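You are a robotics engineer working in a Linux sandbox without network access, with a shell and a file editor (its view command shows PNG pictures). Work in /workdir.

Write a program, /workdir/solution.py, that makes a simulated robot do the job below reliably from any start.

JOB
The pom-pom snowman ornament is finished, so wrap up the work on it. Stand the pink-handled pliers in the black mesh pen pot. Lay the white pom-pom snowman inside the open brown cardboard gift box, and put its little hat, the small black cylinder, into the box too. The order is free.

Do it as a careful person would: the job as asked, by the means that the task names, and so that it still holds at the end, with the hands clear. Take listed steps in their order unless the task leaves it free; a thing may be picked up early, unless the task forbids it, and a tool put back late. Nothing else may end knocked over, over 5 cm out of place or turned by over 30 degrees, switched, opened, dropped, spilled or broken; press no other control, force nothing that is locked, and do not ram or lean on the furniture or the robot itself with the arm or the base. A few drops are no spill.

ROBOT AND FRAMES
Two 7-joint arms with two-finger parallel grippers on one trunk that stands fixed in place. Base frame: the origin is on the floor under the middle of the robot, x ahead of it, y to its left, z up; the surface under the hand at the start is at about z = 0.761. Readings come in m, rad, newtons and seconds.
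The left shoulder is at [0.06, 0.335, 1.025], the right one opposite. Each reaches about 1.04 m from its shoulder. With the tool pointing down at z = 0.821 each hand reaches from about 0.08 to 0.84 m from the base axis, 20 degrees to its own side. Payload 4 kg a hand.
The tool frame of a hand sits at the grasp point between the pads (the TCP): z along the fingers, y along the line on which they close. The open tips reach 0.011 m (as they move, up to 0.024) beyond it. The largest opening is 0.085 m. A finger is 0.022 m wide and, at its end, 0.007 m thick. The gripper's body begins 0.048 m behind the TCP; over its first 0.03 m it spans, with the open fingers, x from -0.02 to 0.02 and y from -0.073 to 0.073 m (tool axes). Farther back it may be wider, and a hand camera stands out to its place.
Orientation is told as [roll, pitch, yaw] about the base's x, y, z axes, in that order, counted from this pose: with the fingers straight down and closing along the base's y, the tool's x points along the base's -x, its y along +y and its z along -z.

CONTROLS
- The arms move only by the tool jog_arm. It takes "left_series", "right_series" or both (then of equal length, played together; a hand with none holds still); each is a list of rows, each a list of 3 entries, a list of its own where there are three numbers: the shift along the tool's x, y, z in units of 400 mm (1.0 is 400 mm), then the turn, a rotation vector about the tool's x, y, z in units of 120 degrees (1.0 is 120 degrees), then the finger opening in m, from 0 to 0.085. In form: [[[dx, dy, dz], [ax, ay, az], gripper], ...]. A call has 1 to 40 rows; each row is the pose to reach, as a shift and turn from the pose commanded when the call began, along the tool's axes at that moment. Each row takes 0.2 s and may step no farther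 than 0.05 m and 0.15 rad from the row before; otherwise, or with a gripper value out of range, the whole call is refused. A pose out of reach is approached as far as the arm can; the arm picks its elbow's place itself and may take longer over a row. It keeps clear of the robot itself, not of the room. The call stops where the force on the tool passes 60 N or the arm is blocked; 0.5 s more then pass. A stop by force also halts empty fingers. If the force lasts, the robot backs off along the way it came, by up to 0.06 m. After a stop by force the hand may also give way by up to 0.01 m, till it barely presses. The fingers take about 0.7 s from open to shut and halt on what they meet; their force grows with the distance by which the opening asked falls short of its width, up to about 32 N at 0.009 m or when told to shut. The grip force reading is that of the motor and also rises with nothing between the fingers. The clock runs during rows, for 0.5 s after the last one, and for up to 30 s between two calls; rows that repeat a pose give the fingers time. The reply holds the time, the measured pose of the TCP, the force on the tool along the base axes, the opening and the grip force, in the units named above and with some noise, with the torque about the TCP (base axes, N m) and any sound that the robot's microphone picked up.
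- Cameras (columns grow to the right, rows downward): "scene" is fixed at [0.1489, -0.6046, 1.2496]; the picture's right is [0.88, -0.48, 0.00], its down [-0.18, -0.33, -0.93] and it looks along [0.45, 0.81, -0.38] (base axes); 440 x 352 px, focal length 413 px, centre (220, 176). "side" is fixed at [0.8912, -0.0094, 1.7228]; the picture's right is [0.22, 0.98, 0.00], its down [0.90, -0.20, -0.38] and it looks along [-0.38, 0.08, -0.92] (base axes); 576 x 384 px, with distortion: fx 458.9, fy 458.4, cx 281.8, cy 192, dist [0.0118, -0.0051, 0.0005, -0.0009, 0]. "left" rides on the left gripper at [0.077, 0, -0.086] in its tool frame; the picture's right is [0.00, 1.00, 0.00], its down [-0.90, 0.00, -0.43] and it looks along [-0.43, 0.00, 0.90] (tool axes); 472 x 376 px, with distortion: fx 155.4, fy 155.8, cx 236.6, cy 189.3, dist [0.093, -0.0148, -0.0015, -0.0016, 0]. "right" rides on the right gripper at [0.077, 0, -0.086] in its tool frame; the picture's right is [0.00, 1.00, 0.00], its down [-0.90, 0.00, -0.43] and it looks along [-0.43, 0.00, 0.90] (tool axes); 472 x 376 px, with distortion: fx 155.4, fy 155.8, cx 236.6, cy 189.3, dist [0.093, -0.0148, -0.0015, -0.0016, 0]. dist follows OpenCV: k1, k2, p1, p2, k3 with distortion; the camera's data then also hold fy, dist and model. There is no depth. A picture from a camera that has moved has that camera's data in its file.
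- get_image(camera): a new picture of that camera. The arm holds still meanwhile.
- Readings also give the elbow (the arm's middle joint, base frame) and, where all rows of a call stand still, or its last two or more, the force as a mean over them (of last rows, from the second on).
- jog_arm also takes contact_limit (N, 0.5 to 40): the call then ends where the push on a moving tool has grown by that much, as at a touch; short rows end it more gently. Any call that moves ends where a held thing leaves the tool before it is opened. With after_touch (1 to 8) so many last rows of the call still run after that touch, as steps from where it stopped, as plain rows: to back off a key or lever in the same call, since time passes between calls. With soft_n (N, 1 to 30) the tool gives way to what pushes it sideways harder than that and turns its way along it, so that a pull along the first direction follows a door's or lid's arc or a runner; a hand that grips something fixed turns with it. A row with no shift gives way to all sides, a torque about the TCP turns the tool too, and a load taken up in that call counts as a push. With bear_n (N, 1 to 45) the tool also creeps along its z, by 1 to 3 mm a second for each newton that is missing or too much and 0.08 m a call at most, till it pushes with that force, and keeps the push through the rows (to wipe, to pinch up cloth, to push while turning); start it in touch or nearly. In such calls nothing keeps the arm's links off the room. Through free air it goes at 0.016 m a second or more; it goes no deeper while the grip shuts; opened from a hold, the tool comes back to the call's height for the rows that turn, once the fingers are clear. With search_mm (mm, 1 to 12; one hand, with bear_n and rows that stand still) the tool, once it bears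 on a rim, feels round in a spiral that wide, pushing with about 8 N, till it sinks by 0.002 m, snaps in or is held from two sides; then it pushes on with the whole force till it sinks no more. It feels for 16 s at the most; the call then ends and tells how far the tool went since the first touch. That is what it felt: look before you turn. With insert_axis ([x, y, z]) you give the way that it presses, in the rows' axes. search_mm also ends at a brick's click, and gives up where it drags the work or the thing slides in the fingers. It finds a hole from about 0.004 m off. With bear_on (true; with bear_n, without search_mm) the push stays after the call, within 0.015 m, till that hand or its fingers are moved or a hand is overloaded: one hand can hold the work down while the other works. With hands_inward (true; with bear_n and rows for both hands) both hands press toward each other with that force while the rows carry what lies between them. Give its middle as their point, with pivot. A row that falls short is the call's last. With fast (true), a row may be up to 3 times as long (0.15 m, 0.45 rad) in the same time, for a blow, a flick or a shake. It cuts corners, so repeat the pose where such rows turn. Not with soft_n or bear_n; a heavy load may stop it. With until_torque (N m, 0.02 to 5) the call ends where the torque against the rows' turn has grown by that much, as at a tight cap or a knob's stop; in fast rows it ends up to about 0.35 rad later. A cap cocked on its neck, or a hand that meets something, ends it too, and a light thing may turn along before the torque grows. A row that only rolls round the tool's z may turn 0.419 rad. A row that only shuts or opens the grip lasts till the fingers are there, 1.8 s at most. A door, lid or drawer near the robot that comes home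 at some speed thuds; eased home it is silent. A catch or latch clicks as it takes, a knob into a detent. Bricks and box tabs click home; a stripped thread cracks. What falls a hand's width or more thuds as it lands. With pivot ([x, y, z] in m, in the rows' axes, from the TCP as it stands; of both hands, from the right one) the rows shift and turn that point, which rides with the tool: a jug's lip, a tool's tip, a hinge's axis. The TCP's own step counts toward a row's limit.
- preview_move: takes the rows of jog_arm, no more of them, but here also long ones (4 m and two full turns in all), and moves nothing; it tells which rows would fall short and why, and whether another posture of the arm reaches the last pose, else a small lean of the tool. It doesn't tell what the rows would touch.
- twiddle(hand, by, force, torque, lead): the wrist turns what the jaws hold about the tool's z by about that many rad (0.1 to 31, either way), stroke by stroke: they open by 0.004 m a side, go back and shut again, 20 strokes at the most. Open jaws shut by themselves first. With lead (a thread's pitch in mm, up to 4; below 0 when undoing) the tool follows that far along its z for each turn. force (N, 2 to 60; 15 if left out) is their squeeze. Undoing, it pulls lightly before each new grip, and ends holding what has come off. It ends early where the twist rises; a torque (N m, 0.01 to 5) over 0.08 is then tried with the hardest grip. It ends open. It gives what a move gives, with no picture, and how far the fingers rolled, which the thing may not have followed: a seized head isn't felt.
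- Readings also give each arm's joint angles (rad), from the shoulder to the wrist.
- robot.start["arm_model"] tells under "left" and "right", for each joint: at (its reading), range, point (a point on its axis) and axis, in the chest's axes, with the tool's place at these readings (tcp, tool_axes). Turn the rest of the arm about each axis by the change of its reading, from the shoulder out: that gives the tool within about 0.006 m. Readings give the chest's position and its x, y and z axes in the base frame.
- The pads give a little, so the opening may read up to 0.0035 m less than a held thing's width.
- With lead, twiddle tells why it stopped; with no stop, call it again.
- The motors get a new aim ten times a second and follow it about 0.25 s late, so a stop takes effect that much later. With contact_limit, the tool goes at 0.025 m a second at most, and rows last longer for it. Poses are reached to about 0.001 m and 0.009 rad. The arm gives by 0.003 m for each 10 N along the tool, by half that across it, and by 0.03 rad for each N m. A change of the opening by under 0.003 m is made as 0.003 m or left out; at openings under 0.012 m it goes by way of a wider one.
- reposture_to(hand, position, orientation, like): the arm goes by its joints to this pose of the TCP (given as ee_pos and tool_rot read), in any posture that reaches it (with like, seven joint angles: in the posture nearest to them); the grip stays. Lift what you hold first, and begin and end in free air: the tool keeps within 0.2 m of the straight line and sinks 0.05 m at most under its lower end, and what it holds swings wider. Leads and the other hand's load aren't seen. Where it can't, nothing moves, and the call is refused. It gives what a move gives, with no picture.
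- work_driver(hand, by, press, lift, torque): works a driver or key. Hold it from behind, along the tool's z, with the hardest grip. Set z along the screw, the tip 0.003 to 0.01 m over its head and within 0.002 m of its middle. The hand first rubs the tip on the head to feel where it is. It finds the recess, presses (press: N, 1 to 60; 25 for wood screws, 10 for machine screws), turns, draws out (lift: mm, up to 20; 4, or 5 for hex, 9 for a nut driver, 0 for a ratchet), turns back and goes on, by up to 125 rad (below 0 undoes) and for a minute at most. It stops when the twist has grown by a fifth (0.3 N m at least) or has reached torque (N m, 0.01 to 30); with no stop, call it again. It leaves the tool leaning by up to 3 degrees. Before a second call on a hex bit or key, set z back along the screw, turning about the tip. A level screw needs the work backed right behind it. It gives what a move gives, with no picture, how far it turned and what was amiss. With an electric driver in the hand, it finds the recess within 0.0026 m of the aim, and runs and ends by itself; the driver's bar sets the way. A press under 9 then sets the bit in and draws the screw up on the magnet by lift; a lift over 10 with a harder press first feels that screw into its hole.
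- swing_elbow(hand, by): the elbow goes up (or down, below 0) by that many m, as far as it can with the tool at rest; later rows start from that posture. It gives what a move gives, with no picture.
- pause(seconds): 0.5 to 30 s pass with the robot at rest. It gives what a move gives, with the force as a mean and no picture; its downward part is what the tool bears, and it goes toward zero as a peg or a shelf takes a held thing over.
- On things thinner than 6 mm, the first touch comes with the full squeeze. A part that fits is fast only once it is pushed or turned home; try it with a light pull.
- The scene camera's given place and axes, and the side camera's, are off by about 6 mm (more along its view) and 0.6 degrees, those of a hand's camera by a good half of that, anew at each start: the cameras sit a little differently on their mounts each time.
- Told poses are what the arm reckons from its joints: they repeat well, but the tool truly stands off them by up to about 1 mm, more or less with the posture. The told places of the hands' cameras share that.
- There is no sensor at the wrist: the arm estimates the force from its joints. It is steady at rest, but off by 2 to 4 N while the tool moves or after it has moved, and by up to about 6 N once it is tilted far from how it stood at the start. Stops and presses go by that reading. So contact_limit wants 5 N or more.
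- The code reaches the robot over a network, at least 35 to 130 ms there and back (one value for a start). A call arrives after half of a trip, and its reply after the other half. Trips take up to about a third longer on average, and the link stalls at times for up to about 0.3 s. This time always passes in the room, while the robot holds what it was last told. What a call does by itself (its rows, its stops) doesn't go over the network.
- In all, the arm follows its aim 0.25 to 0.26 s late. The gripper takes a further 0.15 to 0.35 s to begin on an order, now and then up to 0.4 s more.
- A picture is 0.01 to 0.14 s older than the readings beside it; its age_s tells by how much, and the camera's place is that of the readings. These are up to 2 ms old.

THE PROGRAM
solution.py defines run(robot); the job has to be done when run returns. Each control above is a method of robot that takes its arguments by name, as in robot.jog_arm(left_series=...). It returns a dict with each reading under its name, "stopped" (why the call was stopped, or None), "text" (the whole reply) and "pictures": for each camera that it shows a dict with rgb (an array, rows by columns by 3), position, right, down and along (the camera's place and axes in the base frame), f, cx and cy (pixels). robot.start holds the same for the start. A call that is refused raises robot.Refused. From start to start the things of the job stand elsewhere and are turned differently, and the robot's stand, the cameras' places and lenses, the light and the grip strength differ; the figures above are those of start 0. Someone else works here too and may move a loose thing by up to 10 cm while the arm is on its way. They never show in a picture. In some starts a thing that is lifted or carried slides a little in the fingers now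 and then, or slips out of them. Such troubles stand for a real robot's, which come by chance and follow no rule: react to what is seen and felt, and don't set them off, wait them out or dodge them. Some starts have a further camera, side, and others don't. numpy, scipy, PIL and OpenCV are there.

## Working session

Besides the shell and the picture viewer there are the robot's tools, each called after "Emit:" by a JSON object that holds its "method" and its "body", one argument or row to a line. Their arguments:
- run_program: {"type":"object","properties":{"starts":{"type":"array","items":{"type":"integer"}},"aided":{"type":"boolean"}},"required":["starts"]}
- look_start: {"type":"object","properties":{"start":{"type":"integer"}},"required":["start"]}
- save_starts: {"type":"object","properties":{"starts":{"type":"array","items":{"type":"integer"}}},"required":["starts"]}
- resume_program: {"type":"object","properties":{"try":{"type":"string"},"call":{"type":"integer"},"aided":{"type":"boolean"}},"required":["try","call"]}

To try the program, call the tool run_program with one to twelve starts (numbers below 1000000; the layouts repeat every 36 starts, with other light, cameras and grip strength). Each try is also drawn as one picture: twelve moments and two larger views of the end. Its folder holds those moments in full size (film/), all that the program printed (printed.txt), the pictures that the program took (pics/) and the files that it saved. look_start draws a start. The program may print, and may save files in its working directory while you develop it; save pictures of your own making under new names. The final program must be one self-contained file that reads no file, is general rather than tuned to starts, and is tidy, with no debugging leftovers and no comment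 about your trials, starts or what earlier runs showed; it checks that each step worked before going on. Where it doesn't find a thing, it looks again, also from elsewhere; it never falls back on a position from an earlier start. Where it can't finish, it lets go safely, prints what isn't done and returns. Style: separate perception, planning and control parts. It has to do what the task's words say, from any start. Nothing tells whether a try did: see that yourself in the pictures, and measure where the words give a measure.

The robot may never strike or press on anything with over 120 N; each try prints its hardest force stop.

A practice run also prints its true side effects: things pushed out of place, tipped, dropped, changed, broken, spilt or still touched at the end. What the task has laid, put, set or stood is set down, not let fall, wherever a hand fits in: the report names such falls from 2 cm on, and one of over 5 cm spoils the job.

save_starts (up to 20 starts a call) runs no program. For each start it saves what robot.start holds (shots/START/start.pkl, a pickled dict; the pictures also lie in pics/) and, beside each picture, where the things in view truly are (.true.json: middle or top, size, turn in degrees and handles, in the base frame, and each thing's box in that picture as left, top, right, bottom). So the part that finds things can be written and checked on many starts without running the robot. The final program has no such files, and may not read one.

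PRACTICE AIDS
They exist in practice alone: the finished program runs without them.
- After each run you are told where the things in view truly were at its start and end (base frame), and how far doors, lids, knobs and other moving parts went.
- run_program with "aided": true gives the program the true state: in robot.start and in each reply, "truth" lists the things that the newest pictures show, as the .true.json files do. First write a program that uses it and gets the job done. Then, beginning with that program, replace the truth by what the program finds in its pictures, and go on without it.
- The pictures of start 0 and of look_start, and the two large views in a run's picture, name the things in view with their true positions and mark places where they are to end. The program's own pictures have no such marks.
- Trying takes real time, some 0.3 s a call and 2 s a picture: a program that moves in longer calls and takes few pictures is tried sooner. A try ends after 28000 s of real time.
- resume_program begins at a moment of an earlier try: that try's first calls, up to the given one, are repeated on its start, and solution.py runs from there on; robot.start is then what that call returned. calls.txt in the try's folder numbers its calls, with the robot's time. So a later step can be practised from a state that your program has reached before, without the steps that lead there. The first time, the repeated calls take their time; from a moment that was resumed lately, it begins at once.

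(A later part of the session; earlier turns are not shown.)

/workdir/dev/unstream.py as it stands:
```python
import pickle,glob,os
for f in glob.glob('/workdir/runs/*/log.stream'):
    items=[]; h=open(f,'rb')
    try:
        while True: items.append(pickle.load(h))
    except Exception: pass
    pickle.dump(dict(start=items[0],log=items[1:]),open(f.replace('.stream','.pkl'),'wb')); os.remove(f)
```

Emit:
{"method": "run_program", "body": {
  "starts": [190,191,192,193,194,195,196,197,198,199,200,201],
  "aided": true
}}

```text
start 190: the program ran to its end; ended at 175 s after 115 calls; force stops 0; side effects: none; picture: runs/029_start190/film.png
truly, at the start (base frame, m): cutting pliers middle [0.674, 0.15, 0.766], turned -66.0 degrees; pen pot middle [0.995, 0.013, 0.81], turned -39.0 degrees; pom-pom snowman middle [0.642, -0.115, 0.784]; gift box top [0.746, -0.07, 0.765], turned -69.0 degrees; toy hat crown middle [0.566, 0.079, 0.772], turned -132.0 degrees; gift box middle [0.746, -0.07, 0.796], turned -69.0 degrees; pliers handle middle [0.655, 0.14, 0.766], turned to 0.0 degrees (shut 0.0, open 38.0); glue gun middle [0.6, -0.187, 0.81], turned 3.0 degrees
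truly, at the end (base frame, m): cutting pliers middle [1.009, -0.002, 0.842], turned 166.0 degrees; pen pot middle [0.995, 0.013, 0.81], turned -38.0 degrees; pom-pom snowman middle [0.736, -0.076, 0.79]; gift box top [0.746, -0.07, 0.765], turned -69.0 degrees; toy hat crown middle [0.767, -0.049, 0.776], turned 162.0 degrees; gift box middle [0.746, -0.07, 0.796], turned -69.0 degrees; pliers handle middle [1.015, 0.018, 0.84], turned to -0.0 degrees (shut 0.0, open 38.0); pipe cleaner middle [0.797, 0.053, 0.763]; pipe cleaner middle [0.837, 0.16, 0.763]; yarn end middle [0.892, -0.117, 0.776]; grey second winding arch middle [0.884, 0.229, 0.769], turned to 0.0 degrees (shut 0.0, open 120.0); pom-pom maker middle [0.897, 0.234, 0.771], turned -60.0 degrees; ribbon spool middle [0.788, 0.202, 0.767], turned -69.0 degrees; grey first winding arch middle [0.909, 0.239, 0.769], turned to -0.0 degrees (shut 0.0, open 120.0); checked ribbon middle [0.78, 0.205, 0.766], its own corners [[0.793, 0.23, 0.763], [0.721, 0.191, 0.761], [0.722, 0.191, 0.77], [0.793, 0.23, 0.772]], 36% lying open; yarn ball middle [0.914, -0.177, 0.806], turned -115.0 degrees
truly, parts that move: pliers handle turns from 0 (shut) to 38 (open) degrees: 0 at the start, 0 to 0 on the way, -0 at the end; grey second winding arch turns from 0 (shut) to 120 (open) degrees: 0 at the start, 0 to 0 on the way, 0 at the end; heat switch slides from 0 (shut) to 5 (open) mm: -0 at the start, -0 to -0 on the way, -0 at the end; wire stand turns from 0 (shut) to 100 (open) degrees: -0 at the start, -0 to -0 on the way, -0 at the end; grey first winding arch turns from 0 (shut) to 120 (open) degrees: -0 at the start, -0 to -0 on the way, -0 at the end; brown second winding arch turns from 0 (shut) to 120 (open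) degrees: -0 at the start, -0 to -0 on the way, -0 at the end; brown first winding arch turns from 0 (shut) to 120 (open) degrees: 0 at the start, 0 to 0 on the way, 0 at the end
Done: the hat into the box.
Done: the snowman into the box.
Done: the pliers into the pot.
t 174 looks 38 cpu 54 mem 221

start 191: the program ran to its end; ended at 180 s after 115 calls; force stops 0; side effects: none; picture: runs/029_start191/film.png
truly, at the start (base frame, m): cutting pliers middle [0.53, -0.006, 0.766], turned 41.0 degrees; pen pot middle [0.787, 0.225, 0.81], turned 64.0 degrees; pom-pom snowman middle [0.685, -0.178, 0.784]; gift box top [0.74, -0.06, 0.765], turned 0.0 degrees; toy hat crown middle [0.461, -0.258, 0.772], turned 123.0 degrees; gift box middle [0.74, -0.06, 0.796], turned 0.0 degrees; pliers handle middle [0.546, -0.022, 0.766], turned to -0.0 degrees (shut 0.0, open 38.0); glue gun middle [0.706, -0.258, 0.81], turned 48.0 degrees; glue gun trigger middle [0.696, -0.269, 0.791], turned to -0.0 degrees (shut 0.0, open 16.0)
truly, at the end (base frame, m): cutting pliers middle [0.803, 0.211, 0.842], turned 166.0 degrees; pen pot middle [0.787, 0.225, 0.81], turned 64.0 degrees; pom-pom snowman middle [0.748, -0.059, 0.789]; gift box top [0.74, -0.06, 0.765], turned 0.0 degrees; toy hat crown middle [0.764, -0.036, 0.776], turned 155.0 degrees; gift box middle [0.74, -0.06, 0.796], turned 0.0 degrees; pliers handle middle [0.807, 0.233, 0.841], turned to -0.0 degrees (shut 0.0, open 38.0); brown first winding arch middle [0.658, 0.3, 0.769], turned to 0.0 degrees (shut 0.0, open 120.0); pom-pom maker middle [0.619, 0.25, 0.771], turned -15.0 degrees; grey first winding arch middle [0.624, 0.262, 0.769], turned to -0.0 degrees (shut 0.0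, open 120.0); pom-pom maker middle [0.642, 0.297, 0.771], turned -70.0 degrees; grey second winding arch middle [0.613, 0.237, 0.769], turned to 0.0 degrees (shut 0.0, open 120.0); brown second winding arch middle [0.626, 0.293, 0.769], turned to -0.0 degrees (shut 0.0, open 120.0); pipe cleaner middle [0.629, 0.155, 0.763]; ribbon spool middle [0.564, 0.15, 0.767], turned -24.0 degrees; checked ribbon middle [0.557, 0.147, 0.766], its own corners [[0.548, 0.173, 0.763], [0.525, 0.095, 0.761], [0.526, 0.095, 0.77], [0.548, 0.173, 0.772]], 36% lying open
truly, parts that move: pliers handle turns from 0 (shut) to 38 (open) degrees: -0 at the start, -0 to -0 on the way, -0 at the end; glue gun trigger turns from 0 (shut) to 16 (open) degrees: -0 at the start, -0 to -0 on the way, -0 at the end; grey second winding arch turns from 0 (shut) to 120 (open) degrees: 0 at the start, 0 to 0 on the way, 0 at the end; grey first winding arch turns from 0 (shut) to 120 (open) degrees: -0 at the start, -0 to -0 on the way, -0 at the end; brown second winding arch turns from 0 (shut) to 120 (open) degrees: -0 at the start, -0 to -0 on the way, -0 at the end; brown first winding arch turns from 0 (shut) to 120 (open) degrees: 0 at the start, 0 to 0 on the way, 0 at the end; wire stand turns from 0 (shut) to 100 (open) degrees: -0 at the start, -0 to -0 on the way, -0 at the end; heat switch slides from 0 (shut) to 5 (open) mm: -0 at the start, -0 to -0 on the way, -0 at the end
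Done: the hat into the box.
Done: the snowman into the box.
Done: the pliers into the pot.
t 180 looks 38 cpu 53 mem 225

start 192: the program ran to its end; ended at 205 s after 130 calls; force stops 0; side effects: none; picture: runs/029_start192/film.png
truly, at the start (base frame, m): cutting pliers middle [0.625, 0.25, 0.766], turned 46.0 degrees; pen pot middle [0.897, -0.019, 0.81], turned -139.0 degrees; pom-pom snowman middle [0.536, -0.151, 0.784]; gift box top [0.656, -0.136, 0.765], turned 122.0 degrees; toy hat crown middle [0.493, -0.043, 0.772], turned -158.0 degrees; gift box middle [0.656, -0.136, 0.796], turned 122.0 degrees; glue gun middle [0.494, -0.222, 0.81], turned 3.0 degrees; glue gun trigger middle [0.479, -0.223, 0.791], turned to -0.0 degrees (shut 0.0, open 16.0); pliers handle middle [0.641, 0.236, 0.766], turned to -0.0 degrees (shut 0.0, open 38.0); checked ribbon middle [0.674, 0.17, 0.766], its own corners [[0.687, 0.194, 0.763], [0.615, 0.156, 0.761], [0.616, 0.155, 0.77], [0.687, 0.194, 0.772]], 36% lying open; ribbon spool middle [0.682, 0.167, 0.767], turned -69.0 degrees
truly, at the end (base frame, m): cutting pliers middle [0.918, -0.018, 0.842], turned 143.0 degrees; pen pot middle [0.897, -0.019, 0.81], turned -139.0 degrees; pom-pom snowman middle [0.652, -0.143, 0.791]; gift box top [0.656, -0.137, 0.765], turned 122.0 degrees; toy hat crown middle [0.689, -0.138, 0.776], turned -136.0 degrees; gift box middle [0.656, -0.137, 0.796], turned 122.0 degrees; pliers handle middle [0.907, -0.037, 0.84], turned to -0.0 degrees (shut 0.0, open 38.0); pipe cleaner middle [0.691, 0.017, 0.763]; pipe cleaner middle [0.731, 0.125, 0.763]; yarn end middle [0.786, -0.152, 0.776]; grey second winding arch middle [0.778, 0.194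, 0.769], turned to 0.0 degrees (shut 0.0, open 120.0); pom-pom maker middle [0.791, 0.199, 0.771], turned -60.0 degrees; grey first winding arch middle [0.803, 0.204, 0.769], turned to -0.0 degrees (shut 0.0, open 120.0); ribbon spool middle [0.682, 0.167, 0.767], turned -69.0 degrees; brown first winding arch middle [0.854, 0.207, 0.769], turned to 0.0 degrees (shut 0.0, open 120.0); pom-pom maker middle [0.84, 0.216, 0.771], turned -115.0 degrees
truly, parts that move: glue gun trigger turns from 0 (shut) to 16 (open) degrees: -0 at the start, -0 to -0 on the way, -0 at the end; pliers handle turns from 0 (shut) to 38 (open) degrees: -0 at the start, -0 to 9 on the way, -0 at the end; grey second winding arch turns from 0 (shut) to 120 (open) degrees: 0 at the start, 0 to 0 on the way, 0 at the end; grey first winding arch turns from 0 (shut) to 120 (open) degrees: -0 at the start, -0 to -0 on the way, -0 at the end; brown second winding arch turns from 0 (shut) to 120 (open) degrees: -0 at the start, -0 to -0 on the way, -0 at the end; wire stand turns from 0 (shut) to 100 (open) degrees: -0 at the start, -0 to -0 on the way, -0 at the end; heat switch slides from 0 (shut) to 5 (open) mm: -0 at the start, -0 to -0 on the way, -0 at the end; brown first winding arch turns from 0 (shut) to 120 (open) degrees: 0 at the start, 0 to 0 on the way, 0 at the end
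Setback with the pliers: the left hand did not get through (stopped in row 7 (left hand): the held thing left the tool; the commanded pose is now the measured one).
Done: the hat into the box.
Done: the snowman into the box.
Done: the pliers into the pot.
t 204 looks 43 cpu 71 mem 235

start 193: the program ran to its end; ended at 285 s after 201 calls; force stops 0; side effects: none; picture: runs/029_start193/film.png
truly, at the start (base frame, m): cutting pliers middle [0.399, 0.563, 0.766], turned 127.0 degrees; pen pot middle [0.668, 0.77, 0.81], turned -87.0 degrees; pom-pom snowman middle [0.535, 0.372, 0.784]; gift box top [0.607, 0.467, 0.765], turned -4.0 degrees; toy hat crown middle [0.464, 0.458, 0.772], turned 93.0 degrees; gift box middle [0.607, 0.467, 0.796], turned -4.0 degrees; pliers handle middle [0.415, 0.578, 0.766], turned to -0.0 degrees (shut 0.0, open 38.0); glue gun middle [0.556, 0.292, 0.81], turned 48.0 degrees; pipe cleaner middle [0.526, 0.6, 0.763]; checked ribbon middle [0.407, 0.697, 0.766], its own corners [[0.398, 0.723, 0.763], [0.375, 0.645, 0.761], [0.376, 0.645, 0.77], [0.398, 0.723, 0.772]], 36% lying open; ribbon spool middle [0.414, 0.7, 0.767], turned -24.0 degrees; pipe cleaner middle [0.479, 0.705, 0.763]
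truly, at the end (base frame, m): cutting pliers middle [0.665, 0.759, 0.834], turned 25.0 degrees; pen pot middle [0.668, 0.77, 0.81], turned -87.0 degrees; pom-pom snowman middle [0.607, 0.464, 0.789]; gift box top [0.607, 0.467, 0.765], turned -4.0 degrees; toy hat crown middle [0.519, 0.466, 0.773], turned 106.0 degrees; gift box middle [0.607, 0.467, 0.796], turned -4.0 degrees; pliers handle middle [0.657, 0.78, 0.833], turned to -0.0 degrees (shut 0.0, open 38.0); pipe cleaner middle [0.479, 0.705, 0.763]; pipe cleaner middle [0.526, 0.6, 0.763]; grey second winding arch middle [0.464, 0.785, 0.769], turned to -0.0 degrees (shut 0.0, open 120.0); pom-pom maker middle [0.469, 0.797, 0.771], turned -13.0 degrees; grey first winding arch middle [0.474, 0.81, 0.769], turned to -0.0 degrees (shut 0.0, open 120.0); brown first winding arch middle [0.506, 0.851, 0.769], turned to 0.0 degrees (shut 0.0, open 120.0); pom-pom maker middle [0.49, 0.847, 0.771], turned -68.0 degrees; ribbon spool middle [0.414, 0.7, 0.767], turned -24.0 degrees; brown second winding arch middle [0.474, 0.843, 0.769], turned to 0.0 degrees (shut 0.0, open 120.0)
truly, parts that move: pliers handle turns from 0 (shut) to 38 (open) degrees: -0 at the start, -0 to -0 on the way, -0 at the end; grey second winding arch turns from 0 (shut) to 120 (open) degrees: 0 at the start, 0 to 0 on the way, -0 at the end; grey first winding arch turns from 0 (shut) to 120 (open) degrees: -0 at the start, -0 to -0 on the way, -0 at the end; wire stand turns from 0 (shut) to 100 (open) degrees: -0 at the start, -0 to -0 on the way, -0 at the end; glue gun trigger turns from 0 (shut) to 16 (open) degrees: -0 at the start, -0 to -0 on the way, -0 at the end; heat switch slides from 0 (shut) to 5 (open) mm: -0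 at the start, -0 to -0 on the way, -0 at the end; brown second winding arch turns from 0 (shut) to 120 (open) degrees: -0 at the start, -0 to -0 on the way, 0 at the end; brown first winding arch turns from 0 (shut) to 120 (open) degrees: 0 at the start, 0 to 0.2 on the way, 0 at the end
Setback with the hat: the left hand did not get through (stopped in row 6 (left hand): the held thing left the tool; the commanded pose is now the measured one).
Setback with the hat: the hand met something on its way down to the hat.
Setback with the hat: the hand met something on its way down to the hat.
Setback with the hat: the fingers did not close on the hat.
Setback with the hat: the left hand did not get through (out of reach).
Setback with the hat: what looked like it from afar is something else.
Setback with the hat: the fingers did not close on the hat.
Setback with the hat: the fingers did not close on the hat.
Setback with the hat: the fingers did not close on the hat.
Setback with the pliers: the left hand did not get through (stopped in row 5 (left hand): the held thing left the tool; the commanded pose is now the measured one).
Not done: the hat into the box.
Done: the snowman into the box.
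Done: the pliers into the pot.
t 284 looks 66 cpu 105 mem 326

start 194: the program ran to its end; ended at 211 s after 134 calls; force stops 0; side effects: none; picture: runs/029_start194/film.png
truly, at the start (base frame, m): cutting pliers middle [0.733, 0.067, 0.767], turned -5.0 degrees; pen pot middle [0.814, 0.214, 0.81], turned -150.0 degrees; pom-pom snowman middle [0.685, -0.178, 0.784]; gift box top [0.724, -0.073, 0.766], turned 30.0 degrees; toy hat crown middle [0.56, -0.155, 0.772], turned -44.0 degrees; gift box middle [0.724, -0.074, 0.797], turned 30.0 degrees; checked ribbon middle [0.557, 0.147, 0.766], its own corners [[0.548, 0.173, 0.763], [0.525, 0.095, 0.761], [0.526, 0.095, 0.77], [0.548, 0.173, 0.772]], 37% lying open; ribbon spool middle [0.564, 0.15, 0.767], turned -24.0 degrees; pipe cleaner middle [0.627, 0.158, 0.769]; grey second winding arch middle [0.613, 0.237, 0.769], turned to 0.0 degrees (shut 0.0, open 120.0); pom-pom maker middle [0.619, 0.25, 0.771], turned -15.0 degrees; grey first winding arch middle [0.624, 0.262, 0.769], turned to -0.0 degrees (shut 0.0, open 120.0); pipe cleaner middle [0.676, 0.05, 0.764]; brown second winding arch middle [0.626, 0.293, 0.769], turned to -0.0 degrees (shut 0.0, open 120.0); pom-pom maker middle [0.642, 0.297, 0.771], turned -70.0 degrees; brown first winding arch middle [0.658, 0.3, 0.769], turned to 0.0 degrees (shut 0.0, open 120.0)
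truly, at the end (base frame, m): cutting pliers middle [0.83, 0.205, 0.841], turned -171.0 degrees; pen pot middle [0.814, 0.214, 0.81], turned -150.0 degrees; pom-pom snowman middle [0.723, -0.072, 0.792]; gift box top [0.724, -0.073, 0.766], turned 30.0 degrees; toy hat crown middle [0.752, -0.088, 0.776], turned 11.0 degrees; gift box middle [0.724, -0.074, 0.797], turned 30.0 degrees; pliers handle middle [0.828, 0.227, 0.839], turned to -0.0 degrees (shut 0.0, open 38.0); brown first winding arch middle [0.658, 0.3, 0.769], turned to 0.0 degrees (shut 0.0, open 120.0); pom-pom maker middle [0.642, 0.297, 0.771], turned -70.0 degrees; pom-pom maker middle [0.619, 0.25, 0.771], turned -15.0 degrees; grey first winding arch middle [0.624, 0.262, 0.769], turned to -0.0 degrees (shut 0.0, open 120.0); grey second winding arch middle [0.613, 0.237, 0.769], turned to 0.0 degrees (shut 0.0, open 120.0); brown second winding arch middle [0.626, 0.293, 0.769], turned to -0.0 degrees (shut 0.0, open 120.0); pipe cleaner middle [0.627, 0.158, 0.768]; ribbon spool middle [0.564, 0.15, 0.767], turned -24.0 degrees; checked ribbon middle [0.557, 0.147, 0.766], its own corners [[0.548, 0.173, 0.763], [0.525, 0.095, 0.761], [0.526, 0.095, 0.77], [0.548, 0.173, 0.772]], 35% lying open
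truly, parts that move: grey second winding arch turns from 0 (shut) to 120 (open) degrees: 0 at the start, 0 to 0 on the way, 0 at the end; grey first winding arch turns from 0 (shut) to 120 (open) degrees: -0 at the start, -0 to -0 on the way, -0 at the end; brown second winding arch turns from 0 (shut) to 120 (open) degrees: -0 at the start, -0 to -0 on the way, -0 at the end; brown first winding arch turns from 0 (shut) to 120 (open) degrees: 0 at the start, 0 to 0 on the way, 0 at the end; pliers handle turns from 0 (shut) to 38 (open) degrees: 0.1 at the start, -0 to 15.5 on the way, -0 at the end; glue gun trigger turns from 0 (shut) to 16 (open) degrees: -0 at the start, -0 to -0 on the way, -0 at the end; wire stand turns from 0 (shut) to 100 (open) degrees: -0 at the start, -0 to -0 on the way, -0 at the end; heat switch slides from 0 (shut) to 5 (open) mm: -0 at the start, -0 to -0 on the way, -0 at the end
Setback with the pliers: the left hand did not get through (stopped in row 1 (left hand): the held thing left the tool; the commanded pose is now the measured one).
Done: the hat into the box.
Done: the snowman into the box.
Done: the pliers into the pot.
t 211 looks 44 cpu 68 mem 227

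start 195: the program ran to its end; ended at 177 s after 115 calls; force stops 0; side effects: none; picture: runs/029_start195/film.png
truly, at the start (base frame, m): cutting pliers middle [0.605, 0.14, 0.766], turned 122.0 degrees; pen pot middle [0.882, 0.05, 0.81], turned 12.0 degrees; pom-pom snowman middle [0.571, -0.115, 0.784]; gift box top [0.693, -0.071, 0.765], turned -45.0 degrees; toy hat crown middle [0.469, -0.039, 0.772], turned -38.0 degrees; gift box middle [0.693, -0.071, 0.796], turned -45.0 degrees; glue gun middle [0.529, -0.187, 0.81], turned 3.0 degrees; pliers handle middle [0.623, 0.152, 0.766], turned to -0.0 degrees (shut 0.0, open 38.0); glue gun trigger middle [0.514, -0.188, 0.791], turned to -0.0 degrees (shut 0.0, open 16.0); checked ribbon middle [0.71, 0.205, 0.766], its own corners [[0.722, 0.23, 0.763], [0.651, 0.191, 0.761], [0.651, 0.191, 0.77], [0.722, 0.23, 0.772]], 36% lying open; ribbon spool middle [0.717, 0.202, 0.767], turned -69.0 degrees; drip tile middle [0.607, -0.195, 0.763], turned -87.0 degrees
truly, at the end (base frame, m): cutting pliers middle [0.897, 0.035, 0.842], turned 166.0 degrees; pen pot middle [0.882, 0.05, 0.81], turned 12.0 degrees; pom-pom snowman middle [0.694, -0.073, 0.789]; toy hat crown middle [0.719, -0.062, 0.776], turned 6.0 degrees; gift box middle [0.693, -0.071, 0.796], turned -45.0 degrees; pliers handle middle [0.903, 0.056, 0.841], turned to -0.0 degrees (shut 0.0, open 38.0); pipe cleaner middle [0.726, 0.053, 0.763]; pipe cleaner middle [0.766, 0.16, 0.763]; ribbon spool middle [0.717, 0.202, 0.767], turned -69.0 degrees; checked ribbon middle [0.71, 0.205, 0.766], its own corners [[0.722, 0.23, 0.763], [0.651, 0.191, 0.761], [0.651, 0.191, 0.77], [0.722, 0.23, 0.772]], 36%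 lying open; grey second winding arch middle [0.814, 0.229, 0.769], turned to 0.0 degrees (shut 0.0, open 120.0); pom-pom maker middle [0.826, 0.234, 0.771], turned -60.0 degrees; grey first winding arch middle [0.839, 0.239, 0.769], turned to -0.0 degrees (shut 0.0, open 120.0); pom-pom maker middle [0.876, 0.251, 0.771], turned -115.0 degrees; brown first winding arch middle [0.889, 0.242, 0.769], turned to 0.0 degrees (shut 0.0, open 120.0); brown second winding arch middle [0.862, 0.26, 0.769], turned to -0.0 degrees (shut 0.0, open 120.0)
truly, parts that move: pliers handle turns from 0 (shut) to 38 (open) degrees: -0 at the start, -0 to -0 on the way, -0 at the end; glue gun trigger turns from 0 (shut) to 16 (open) degrees: -0 at the start, -0 to -0 on the way, -0 at the end; grey second winding arch turns from 0 (shut) to 120 (open) degrees: 0 at the start, 0 to 0 on the way, 0 at the end; grey first winding arch turns from 0 (shut) to 120 (open) degrees: -0 at the start, -0 to -0 on the way, -0 at the end; brown second winding arch turns from 0 (shut) to 120 (open) degrees: -0 at the start, -0 to -0 on the way, -0 at the end; wire stand turns from 0 (shut) to 100 (open) degrees: -0 at the start, -0 to -0 on the way, -0 at the end; heat switch slides from 0 (shut) to 5 (open) mm: -0 at the start, -0 to -0 on the way, -0 at the end; brown first winding arch turns from 0 (shut) to 120 (open) degrees: 0 at the start, 0 to 0 on the way, 0 at the end
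Done: the hat into the box.
Done: the snowman into the box.
Done: the pliers into the pot.
t 177 looks 38 cpu 60 mem 222

start 196: the program ran to its end; ended at 176 s after 116 calls; force stops 0; side effects: none; picture: runs/029_start196/film.png
truly, at the start (base frame, m): cutting pliers middle [0.699, -0.002, 0.766], turned -90.0 degrees; pen pot middle [0.924, -0.028, 0.81], turned 35.0 degrees; pom-pom snowman middle [0.571, -0.115, 0.784]; gift box top [0.709, -0.263, 0.765], turned 119.0 degrees; toy hat crown middle [0.361, -0.074, 0.772], turned -119.0 degrees; gift box middle [0.709, -0.263, 0.796], turned 119.0 degrees; glue gun middle [0.529, -0.187, 0.81], turned 3.0 degrees; drip tile middle [0.607, -0.195, 0.763], turned -87.0 degrees
truly, at the end (base frame, m): cutting pliers middle [0.939, -0.043, 0.843], turned 155.0 degrees; pen pot middle [0.924, -0.028, 0.81], turned 35.0 degrees; pom-pom snowman middle [0.706, -0.266, 0.789]; gift box top [0.709, -0.263, 0.765], turned 119.0 degrees; toy hat crown middle [0.737, -0.26, 0.776], turned -164.0 degrees; gift box middle [0.709, -0.263, 0.796], turned 119.0 degrees; pliers handle middle [0.946, -0.022, 0.842], turned to 0.0 degrees (shut 0.0, open 38.0); yarn end middle [0.821, -0.117, 0.776]; pipe cleaner middle [0.726, 0.053, 0.763]; yarn ball middle [0.843, -0.177, 0.806], turned -115.0 degrees; pipe cleaner middle [0.766, 0.16, 0.763]; ribbon spool middle [0.717, 0.202, 0.767], turned -69.0 degrees; checked ribbon middle [0.71, 0.205, 0.766], its own corners [[0.722, 0.23, 0.763], [0.651, 0.191, 0.761], [0.651, 0.191, 0.77], [0.722, 0.23, 0.772]], 36% lying open; brown first winding arch middle [0.889, 0.242, 0.769], turned to 0.0 degrees (shut 0.0, open 120.0); drip tile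 middle [0.607, -0.195, 0.763], turned -87.0 degrees; pipe cleaner middle [1.125, 0.109, 0.763]
truly, parts that move: heat switch slides from 0 (shut) to 5 (open) mm: -0 at the start, -0 to -0 on the way, -0 at the end; wire stand turns from 0 (shut) to 100 (open) degrees: -0 at the start, -0 to -0 on the way, -0 at the end; pliers handle turns from 0 (shut) to 38 (open) degrees: -0 at the start, -0 to -0 on the way, 0 at the end; glue gun trigger turns from 0 (shut) to 16 (open) degrees: -0 at the start, -0 to -0 on the way, -0 at the end; grey second winding arch turns from 0 (shut) to 120 (open) degrees: 0 at the start, 0 to 0 on the way, 0 at the end; grey first winding arch turns from 0 (shut) to 120 (open) degrees: -0 at the start, -0 to -0 on the way, -0 at the end; brown first winding arch turns from 0 (shut) to 120 (open) degrees: 0 at the start, 0 to 0 on the way, 0 at the end
Setback with the hat: the cameras show the hat out of place.
Done: the hat into the box.
Done: the snowman into the box.
Done: the pliers into the pot.
t 175 looks 40 cpu 61 mem 233

start 197: the program ran to its end; ended at 180 s after 115 calls; force stops 0; side effects: none; picture: runs/029_start197/film.png
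truly, at the start (base frame, m): cutting pliers middle [0.653, 0.149, 0.766], turned 98.0 degrees; pen pot middle [0.954, -0.009, 0.81], turned -22.0 degrees; pom-pom snowman middle [0.606, -0.08, 0.784]; gift box top [0.728, -0.035, 0.765], turned -45.0 degrees; toy hat crown middle [0.484, -0.088, 0.772], turned 132.0 degrees; gift box middle [0.728, -0.035, 0.796], turned -45.0 degrees; glue gun middle [0.564, -0.152, 0.81], turned 3.0 degrees; glue gun trigger middle [0.55, -0.152, 0.791], turned to -0.0 degrees (shut 0.0, open 16.0); pliers handle middle [0.674, 0.154, 0.766], turned to -0.0 degrees (shut 0.0, open 38.0); drip tile middle [0.643, -0.159, 0.763], turned -87.0 degrees; checked ribbon middle [0.745, 0.24, 0.766], its own corners [[0.757, 0.265, 0.763], [0.686, 0.226, 0.761], [0.686, 0.226, 0.77], [0.757, 0.265, 0.772]], 36% lying open
truly, at the end (base frame, m): cutting pliers middle [0.969, -0.022, 0.842], turned 170.0 degrees; pen pot middle [0.954, -0.009, 0.81], turned -22.0 degrees; pom-pom snowman middle [0.73, -0.031, 0.79]; gift box top [0.728, -0.035, 0.765], turned -45.0 degrees; toy hat crown middle [0.758, -0.027, 0.776], turned 171.0 degrees; gift box middle [0.728, -0.035, 0.796], turned -45.0 degrees; pliers handle middle [0.973, -0.001, 0.84], turned to 0.3 degrees (shut 0.0, open 38.0); yarn end middle [0.857, -0.081, 0.776]; pipe cleaner middle [0.761, 0.088, 0.763]; yarn ball middle [0.878, -0.142, 0.806], turned -115.0 degrees; pipe cleaner middle [0.802, 0.195, 0.763]; ribbon spool middle [0.753, 0.238, 0.767], turned -69.0 degrees; grey second winding arch middle [0.849, 0.265, 0.769], turned to 0.0 degrees (shut 0.0, open 120.0); pom-pom maker middle [0.862, 0.269, 0.771], turned -60.0 degrees; checked ribbon middle [0.745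, 0.24, 0.766], its own corners [[0.757, 0.265, 0.763], [0.686, 0.226, 0.761], [0.686, 0.226, 0.77], [0.757, 0.265, 0.772]], 36% lying open; grey first winding arch middle [0.874, 0.274, 0.769], turned to -0.0 degrees (shut 0.0, open 120.0)
truly, parts that move: glue gun trigger turns from 0 (shut) to 16 (open) degrees: -0 at the start, -0 to -0 on the way, -0 at the end; pliers handle turns from 0 (shut) to 38 (open) degrees: -0 at the start, -0 to 0.3 on the way, 0.3 at the end; grey second winding arch turns from 0 (shut) to 120 (open) degrees: 0 at the start, 0 to 0 on the way, 0 at the end; grey first winding arch turns from 0 (shut) to 120 (open) degrees: -0 at the start, -0 to -0 on the way, -0 at the end; heat switch slides from 0 (shut) to 5 (open) mm: -0 at the start, -0 to -0 on the way, -0 at the end; wire stand turns from 0 (shut) to 100 (open) degrees: -0 at the start, -0 to -0 on the way, -0 at the end; brown first winding arch turns from 0 (shut) to 120 (open) degrees: 0 at the start, 0 to 0 on the way, 0 at the end
Done: the hat into the box.
Done: the snowman into the box.
Done: the pliers into the pot.
t 180 looks 38 cpu 59 mem 230

start 198: the program ran to its end; ended at 215 s after 147 calls; force stops 0; side effects: none; picture: runs/029_start198/film.png
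truly, at the start (base frame, m): cutting pliers middle [0.775, 0.247, 0.766], turned -140.0 degrees; pen pot middle [0.998, -0.049, 0.81], turned 96.0 degrees; pom-pom snowman middle [0.642, -0.186, 0.784]; gift box top [0.732, -0.147, 0.766], turned 154.0 degrees; toy hat crown middle [0.53, -0.079, 0.772], turned -112.0 degrees; gift box middle [0.732, -0.147, 0.797], turned 154.0 degrees; glue gun middle [0.6, -0.258, 0.81], turned 3.0 degrees; glue gun trigger middle [0.585, -0.259, 0.791], turned to -0.0 degrees (shut 0.0, open 16.0); drip tile middle [0.678, -0.265, 0.763], turned -87.0 degrees
truly, at the end (base frame, m): cutting pliers middle [1.003, -0.059, 0.843], turned 158.0 degrees; pen pot middle [0.988, -0.043, 0.81], turned 101.0 degrees; pom-pom snowman middle [0.724, -0.153, 0.794]; gift box top [0.733, -0.146, 0.766], turned 154.0 degrees; toy hat crown middle [0.761, -0.133, 0.778], turned 50.0 degrees; gift box middle [0.734, -0.147, 0.797], turned 154.0 degrees; pliers handle middle [1.01, -0.038, 0.842], turned to 0.0 degrees (shut 0.0, open 38.0); pipe cleaner middle [0.797, -0.018, 0.763]; pipe cleaner middle [0.837, 0.089, 0.763]; grey second winding arch middle [0.884, 0.158, 0.769], turned to 0.0 degrees (shut 0.0, open 120.0); yarn end middle [0.892, -0.188, 0.776]; pom-pom maker middle [0.897, 0.163, 0.771], turned -60.0 degrees; grey first winding arch middle [0.909, 0.168, 0.769], turned to -0.0 degrees (shut 0.0, open 120.0); ribbon spool middle [0.788, 0.131, 0.767], turned -69.0 degrees; checked ribbon middle [0.78, 0.134, 0.766], its own corners [[0.793, 0.159, 0.763], [0.721, 0.12, 0.761], [0.722, 0.12, 0.77], [0.793, 0.159, 0.772]], 36% lying open; brown first winding arch middle [0.96, 0.171, 0.769], turned to 0.0 degrees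 (shut 0.0, open 120.0)
truly, parts that move: glue gun trigger turns from 0 (shut) to 16 (open) degrees: -0 at the start, -0 to -0 on the way, -0 at the end; pliers handle turns from 0 (shut) to 38 (open) degrees: 0 at the start, 0 to 0 on the way, 0 at the end; grey second winding arch turns from 0 (shut) to 120 (open) degrees: 0 at the start, 0 to 0 on the way, 0 at the end; heat switch slides from 0 (shut) to 5 (open) mm: -0 at the start, -0 to -0 on the way, -0 at the end; wire stand turns from 0 (shut) to 100 (open) degrees: -0 at the start, -0 to -0 on the way, -0 at the end; grey first winding arch turns from 0 (shut) to 120 (open) degrees: -0 at the start, -0 to -0 on the way, -0 at the end; brown second winding arch turns from 0 (shut) to 120 (open) degrees: -0 at the start, -0 to -0 on the way, -0 at the end; clothes peg leg turns from 0 (shut) to 13 (open) degrees: -0 at the start, -0 to -0 on the way, -0 at the end
Setback with the hat: the right hand did not get through (stopped in row 6 (right hand): the held thing left the tool; the commanded pose is now the measured one).
Setback with the pliers: the left hand did not get through (out of reach).
Setback with the pliers: the cameras show the pot out of place.
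Done: the hat into the box.
Done: the snowman into the box.
Done: the pliers into the pot.
t 215 looks 47 cpu 68 mem 242

start 199: the program ran to its end; ended at 248 s after 169 calls; force stops 0; side effects: none; picture: runs/029_start199/film.png
truly, at the start (base frame, m): cutting pliers middle [0.663, 0.279, 0.766], turned -127.0 degrees; pen pot middle [0.935, 0.121, 0.81], turned -140.0 degrees; pom-pom snowman middle [0.606, -0.08, 0.784]; gift box top [0.707, -0.056, 0.765], turned 127.0 degrees; toy hat crown middle [0.439, 0.049, 0.772], turned 3.0 degrees; gift box middle [0.707, -0.056, 0.796], turned 127.0 degrees; glue gun middle [0.564, -0.152, 0.81], turned 3.0 degrees; wire stand middle [0.6, -0.15, 0.767], turned to -0.0 degrees (shut 0.0, open 100.0); drip tile middle [0.643, -0.159, 0.763], turned -87.0 degrees
truly, at the end (base frame, m): cutting pliers middle [0.95, 0.107, 0.842], turned 164.0 degrees; pen pot middle [0.935, 0.121, 0.81], turned -140.0 degrees; pom-pom snowman middle [0.703, -0.058, 0.789]; toy hat crown middle [0.732, -0.055, 0.776], turned -47.0 degrees; gift box middle [0.707, -0.056, 0.796], turned 127.0 degrees; pliers handle middle [0.956, 0.128, 0.841], turned to 0.0 degrees (shut 0.0, open 38.0); pipe cleaner middle [0.802, 0.195, 0.763]; pipe cleaner middle [0.761, 0.088, 0.763]; grey second winding arch middle [0.849, 0.265, 0.769], turned to 0.0 degrees (shut 0.0, open 120.0); ribbon spool middle [0.753, 0.238, 0.767], turned -69.0 degrees; pom-pom maker middle [0.862, 0.27, 0.771], turned -60.0 degrees; checked ribbon middle [0.745, 0.241, 0.766], its own corners [[0.757, 0.265, 0.763], [0.686, 0.226, 0.761], [0.686, 0.226, 0.77], [0.757, 0.265, 0.772]], 36% lying open; grey first winding arch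 middle [0.874, 0.274, 0.769], turned to -0.0 degrees (shut 0.0, open 120.0); pom-pom maker middle [0.911, 0.287, 0.771], turned -115.0 degrees; brown first winding arch middle [0.925, 0.278, 0.769], turned to 0.0 degrees (shut 0.0, open 120.0); brown second winding arch middle [0.897, 0.296, 0.769], turned to -0.0 degrees (shut 0.0, open 120.0)
truly, parts that move: wire stand turns from 0 (shut) to 100 (open) degrees: -0 at the start, -0 to -0 on the way, -0 at the end; pliers handle turns from 0 (shut) to 38 (open) degrees: 0 at the start, 0 to 0 on the way, 0 at the end; grey second winding arch turns from 0 (shut) to 120 (open) degrees: 0 at the start, 0 to 0 on the way, 0 at the end; grey first winding arch turns from 0 (shut) to 120 (open) degrees: -0 at the start, -0 to -0 on the way, -0 at the end; glue gun trigger turns from 0 (shut) to 16 (open) degrees: -0 at the start, -0 to -0 on the way, -0 at the end; heat switch slides from 0 (shut) to 5 (open) mm: -0 at the start, -0 to -0 on the way, -0 at the end; brown second winding arch turns from 0 (shut) to 120 (open) degrees: -0 at the start, -0 to -0 on the way, -0 at the end; brown first winding arch turns from 0 (shut) to 120 (open) degrees: 0 at the start, 0 to 0 on the way, 0 at the end
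Setback with the pliers: the left hand did not get through (stopped in row 6 (left hand): the held thing left the tool; the commanded pose is now the measured one).
Setback with the pliers: the cameras show the pot out of place.
Setback with the pliers: the cameras show the pot out of place.
Done: the hat into the box.
Done: the snowman into the box.
Done: the pliers into the pot.
t 247 looks 54 cpu 81 mem 249

start 200: the program ran to its end; ended at 176 s after 115 calls; force stops 0; side effects: none; picture: runs/029_start200/film.png
truly, at the start (base frame, m): cutting pliers middle [0.555, 0.102, 0.766], turned -35.0 degrees; pen pot middle [0.89, -0.021, 0.81], turned -122.0 degrees; pom-pom snowman middle [0.536, -0.151, 0.784]; gift box top [0.658, -0.106, 0.765], turned -45.0 degrees; toy hat crown middle [0.591, -0.032, 0.774], turned -7.0 degrees; gift box middle [0.658, -0.106, 0.796], turned -45.0 degrees; glue gun middle [0.494, -0.223, 0.81], turned 3.0 degrees; glue gun trigger middle [0.479, -0.223, 0.791], turned to -0.0 degrees (shut 0.0, open 16.0); pliers handle middle [0.544, 0.083, 0.766], turned to -0.0 degrees (shut 0.0, open 38.0); drip tile middle [0.572, -0.23, 0.763], turned -87.0 degrees; checked ribbon middle [0.674, 0.17, 0.766], its own corners [[0.687, 0.194, 0.763], [0.615, 0.156, 0.761], [0.616, 0.155, 0.77], [0.687, 0.194, 0.772]], 36% lying open; ribbon spool middle [0.682, 0.167, 0.767], turned -69.0 degrees; pipe cleaner middle [0.691, 0.017, 0.763]
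truly, at the end (base frame, m): cutting pliers middle [0.901, -0.02, 0.844], turned -104.0 degrees; pen pot middle [0.89, -0.021, 0.81], turned -122.0 degrees; pom-pom snowman middle [0.652, -0.12, 0.792]; gift box top [0.658, -0.106, 0.765], turned -45.0 degrees; toy hat crown middle [0.667, -0.082, 0.776], turned 94.0 degrees; gift box middle [0.658, -0.106, 0.796], turned -45.0 degrees; pliers handle middle [0.894, 0.0, 0.841], turned to 0.0 degrees (shut 0.0, open 38.0); yarn end middle [0.786, -0.152, 0.776]; yarn ball middle [0.808, -0.212, 0.806], turned -115.0 degrees; pipe cleaner middle [0.691, 0.017, 0.763]; pipe cleaner middle [0.731, 0.124, 0.763]; ribbon spool middle [0.682, 0.167, 0.767], turned -69.0 degrees; grey second winding arch middle [0.778, 0.194, 0.769], turned to 0.0 degrees (shut 0.0, open 120.0); pom-pom maker middle [0.791, 0.199, 0.771], turned -60.0 degrees; checked ribbon middle [0.674, 0.17, 0.766], its own corners [[0.687, 0.194, 0.763], [0.615, 0.156, 0.761], [0.616, 0.155, 0.77], [0.687, 0.194, 0.772]], 36% lying open; grey first winding arch middle [0.803, 0.204, 0.769], turned to -0.0 degrees (shut 0.0, open 120.0)
truly, parts that move: glue gun trigger turns from 0 (shut) to 16 (open) degrees: -0 at the start, -0 to -0 on the way, -0 at the end; pliers handle turns from 0 (shut) to 38 (open) degrees: -0 at the start, -0 to -0 on the way, 0 at the end; grey second winding arch turns from 0 (shut) to 120 (open) degrees: 0 at the start, 0 to 0 on the way, 0 at the end; grey first winding arch turns from 0 (shut) to 120 (open) degrees: -0 at the start, -0 to -0 on the way, -0 at the end; brown second winding arch turns from 0 (shut) to 120 (open) degrees: -0 at the start, -0 to -0 on the way, -0 at the end; wire stand turns from 0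 (shut) to 100 (open) degrees: -0 at the start, -0 to -0 on the way, -0 at the end; heat switch slides from 0 (shut) to 5 (open) mm: -0 at the start, -0 to -0 on the way, -0 at the end; brown first winding arch turns from 0 (shut) to 120 (open) degrees: 0 at the start, 0 to 0 on the way, 0 at the end
Done: the hat into the box.
Done: the snowman into the box.
Done: the pliers into the pot.
t 176 looks 38 cpu 61 mem 222

start 201: the program ran to its end; ended at 162 s after 108 calls; force stops 0; side effects: none; picture: runs/029_start201/film.png
truly, at the start (base frame, m): cutting pliers middle [0.448, 0.572, 0.766], turned -12.0 degrees; pen pot middle [0.708, 0.763, 0.81], turned -12.0 degrees; pom-pom snowman middle [0.535, 0.372, 0.784]; gift box top [0.734, 0.336, 0.765], turned -59.0 degrees; toy hat crown middle [0.45, 0.352, 0.772], turned -150.0 degrees; gift box middle [0.734, 0.336, 0.796], turned -59.0 degrees; glue gun middle [0.556, 0.292, 0.81], turned 48.0 degrees; glue gun trigger middle [0.547, 0.281, 0.791], turned to -0.0 degrees (shut 0.0, open 16.0); pliers handle middle [0.444, 0.551, 0.766], turned to -0.0 degrees (shut 0.0, open 38.0)
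truly, at the end (base frame, m): cutting pliers middle [0.729, 0.764, 0.842], turned -153.0 degrees; pen pot middle [0.708, 0.763, 0.81], turned -11.0 degrees; pom-pom snowman middle [0.735, 0.337, 0.789]; gift box top [0.734, 0.336, 0.765], turned -59.0 degrees; toy hat crown middle [0.761, 0.333, 0.776], turned -149.0 degrees; gift box middle [0.734, 0.336, 0.796], turned -59.0 degrees; pliers handle middle [0.718, 0.782, 0.841], turned to 0.0 degrees (shut 0.0, open 38.0); pipe cleaner middle [0.479, 0.705, 0.763]; pipe cleaner middle [0.526, 0.6, 0.763]; pom-pom maker middle [0.469, 0.8, 0.771], turned -15.0 degrees; grey second winding arch middle [0.463, 0.787, 0.769], turned to 0.0 degrees (shut 0.0, open 120.0); grey first winding arch middle [0.474, 0.812, 0.769], turned to -0.0 degrees (shut 0.0, open 120.0); brown first winding arch middle [0.508, 0.85, 0.769], turned to 0.0 degrees (shut 0.0, open 120.0); pom-pom maker middle [0.492, 0.847, 0.771], turned -70.0 degrees; brown second winding arch middle [0.476, 0.843, 0.769], turned to -0.0 degrees (shut 0.0, open 120.0); ribbon spool middle [0.414, 0.7, 0.767], turned -24.0 degrees
truly, parts that move: glue gun trigger turns from 0 (shut) to 16 (open) degrees: -0 at the start, -0 to -0 on the way, -0 at the end; pliers handle turns from 0 (shut) to 38 (open) degrees: -0 at the start, -0 to -0 on the way, 0 at the end; heat switch slides from 0 (shut) to 5 (open) mm: -0 at the start, -0 to -0 on the way, -0 at the end; wire stand turns from 0 (shut) to 100 (open) degrees: -0 at the start, -0 to -0 on the way, -0 at the end; grey second winding arch turns from 0 (shut) to 120 (open) degrees: 0 at the start, 0 to 0 on the way, 0 at the end; grey first winding arch turns from 0 (shut) to 120 (open) degrees: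 -0 at the start, -0 to -0 on the way, -0 at the end; brown second winding arch turns from 0 (shut) to 120 (open) degrees: -0 at the start, -0 to -0 on the way, -0 at the end; brown first winding arch turns from 0 (shut) to 120 (open) degrees: 0 at the start, 0 to 0 on the way, 0 at the end
Done: the hat into the box.
Done: the snowman into the box.
Done: the pliers into the pot.
t 161 looks 36 cpu 52 mem 229
```

```bash
cd /workdir && python dev/brief.py 029 2>&1 | head -150; wc -l src/*.py
```

```text
== 029_start190 hat 0.58-0.89 s0 sno 0.37-0.50 s0 pli 0.79-0.81 s0 | 
== 029_start191 hat 0.51-0.90 s0 sno 0.52-0.63 s0 pli 0.76-0.78 s0 | 
== 029_start192 hat 0.47-0.89 s0 sno 0.52-0.58 s0 pli 0.76-0.80 s0 | 
    157 pick/rise l 7  [594,204,904] [0,7,46] F [2,0,0] w 0.032 0.0 stopped in row 7 (left hand): the held thing left the tool; the commanded pose is now the measured one 
== 029_start193 sno 0.09-0.65 s0 pli 0.77-0.82 s0 | 
    51 pick/rise l 6  [468,457,910] [0,-16,-180] F [1,-1,-2] w 0.0123 0.0 stopped in row 6 (left hand): the held thing left the tool; the commanded pose is now the measured one 
    search hat 3 views ([490,846,772],'tilt',0,'agree 0.57','') true [519,466,773]
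    70 pick l 3 G [488,844,799] [0,8,-105] F [-1,0,3] w 0.0484 0.5 stopped in row 3 (left hand): the force on the tool changed by as much as was asked; the commanded pose now lies on the row's l
    87 pick l 3 G [487,851,799] [0,-8,-75] F [-1,-1,2] w 0.0484 0.0 stopped in row 3 (left hand): the force on the tool changed by as much as was asked; the commanded pose now lies on the row's 
    102 pick l 3 G [487,847,798] [0,0,-90] F [-2,-1,2] w 0.0484 0.1 stopped in row 3 (left hand): the force on the tool changed by as much as was asked; the commanded pose now lies on the row's 
    search hat 3 views ([487,847,772],'tilt',0,'agree 0.60','') true [519,466,773]
    look 22 search hat 7 views NOT FOUND true [519,466,773]
    search hat 10 views ([467,798,772],'tilt',0,'agree 0.51','') true [519,466,773]
    search hat 3 views ([468,798,772],'tilt',0,'agree 0.59','') true [519,466,773]
    search hat 3 views ([467,797,772],'tilt',0,'agree 0.59','') true [519,466,773]
    search hat 3 views ([467,797,772],'tilt',0,'agree 0.59','') true [519,466,773]
    237 pick/rise l 7  [428,539,856] [0,0,127] F [0,-1,0] w 0.0356 0.1 stopped in row 5 (left hand): the held thing left the tool; the commanded pose is now the measured one 
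== 029_start194 hat 0.00-0.82 s12 sno 0.18-0.66 s8 pli 0.44-0.63 s13 | 
    look 31 ['left'] load pliers seen True merit 0.55 slid 13 d[8,-9,45] [7,23,3]
    156 place l 25  [680,64,944] [0,0,-3] F [1,-2,0] w 0.0363 0.0 stopped in row 1 (left hand): the held thing left the tool; the commanded pose is now the measured one 
== 029_start195 hat 0.54-0.90 s0 sno 0.52-0.61 s9 pli 0.77-0.81 s0 | 
== 029_start196 hat 0.53-0.88 s0 sno 0.38-0.62 s0 pli 0.71-0.78 s0 | 
    look 5 UNCONFIRMED hat sight 1.00 agree 0.84 shift 23
    look 6 UNCONFIRMED hat sight 1.00 agree 0.83 shift 58
== 029_start197 hat 0.67-0.89 s0 sno 0.45-0.65 s0 pli 0.76-0.80 s0 | 
== 029_start198 hat 0.13-0.74 s0 sno 0.46-0.71 s0 pli 0.69-0.72 s0 | 
    61 pick/rise r 6  [535,-78,914] [0,-16,-180] F [1,-1,0] w 0.0125 0.1 stopped in row 6 (right hand): the held thing left the tool; the commanded pose is now the measured one heard: thud
    look 39 UNCONFIRMED pot sight 1.00 agree 0.75 shift 11
== 029_start199 hat 0.72-0.89 s0 sno 0.52-0.60 s0 pli 0.76-0.79 s0 | 
    look 3 UNCONFIRMED box sight 0.95 agree 0.91 shift 77
    152 pick/rise l 7  [677,314,881] [0,0,-127] F [1,0,0] w 0.0364 0.2 stopped in row 6 (left hand): the held thing left the tool; the commanded pose is now the measured one 
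    look 38 UNCONFIRMED pot sight 0.62 agree 0.63 shift 11
    look 40 UNCONFIRMED pot sight 0.81 agree 0.58 shift 10
== 029_start200 hat 0.71-0.82 s11 sno 0.46-0.54 s0 pli 0.79-0.82 s0 | 
== 029_start201 hat 0.26-0.88 s0 sno 0.21-0.58 s13 pli 0.77-0.79 s0 | 
    look 22 ['left'] load snowman seen True merit 0.52 slid 13 d[1,0,-9] [0,10,0]
   19 src/00_head.py
  251 src/10_geometry.py
  192 src/20_views.py
   91 src/21_calibration.py
  282 src/22_fit.py
  278 src/23_scene.py
  363 src/30_planning.py
  140 src/40_control.py
  306 src/50_job.py
 1922 total
```

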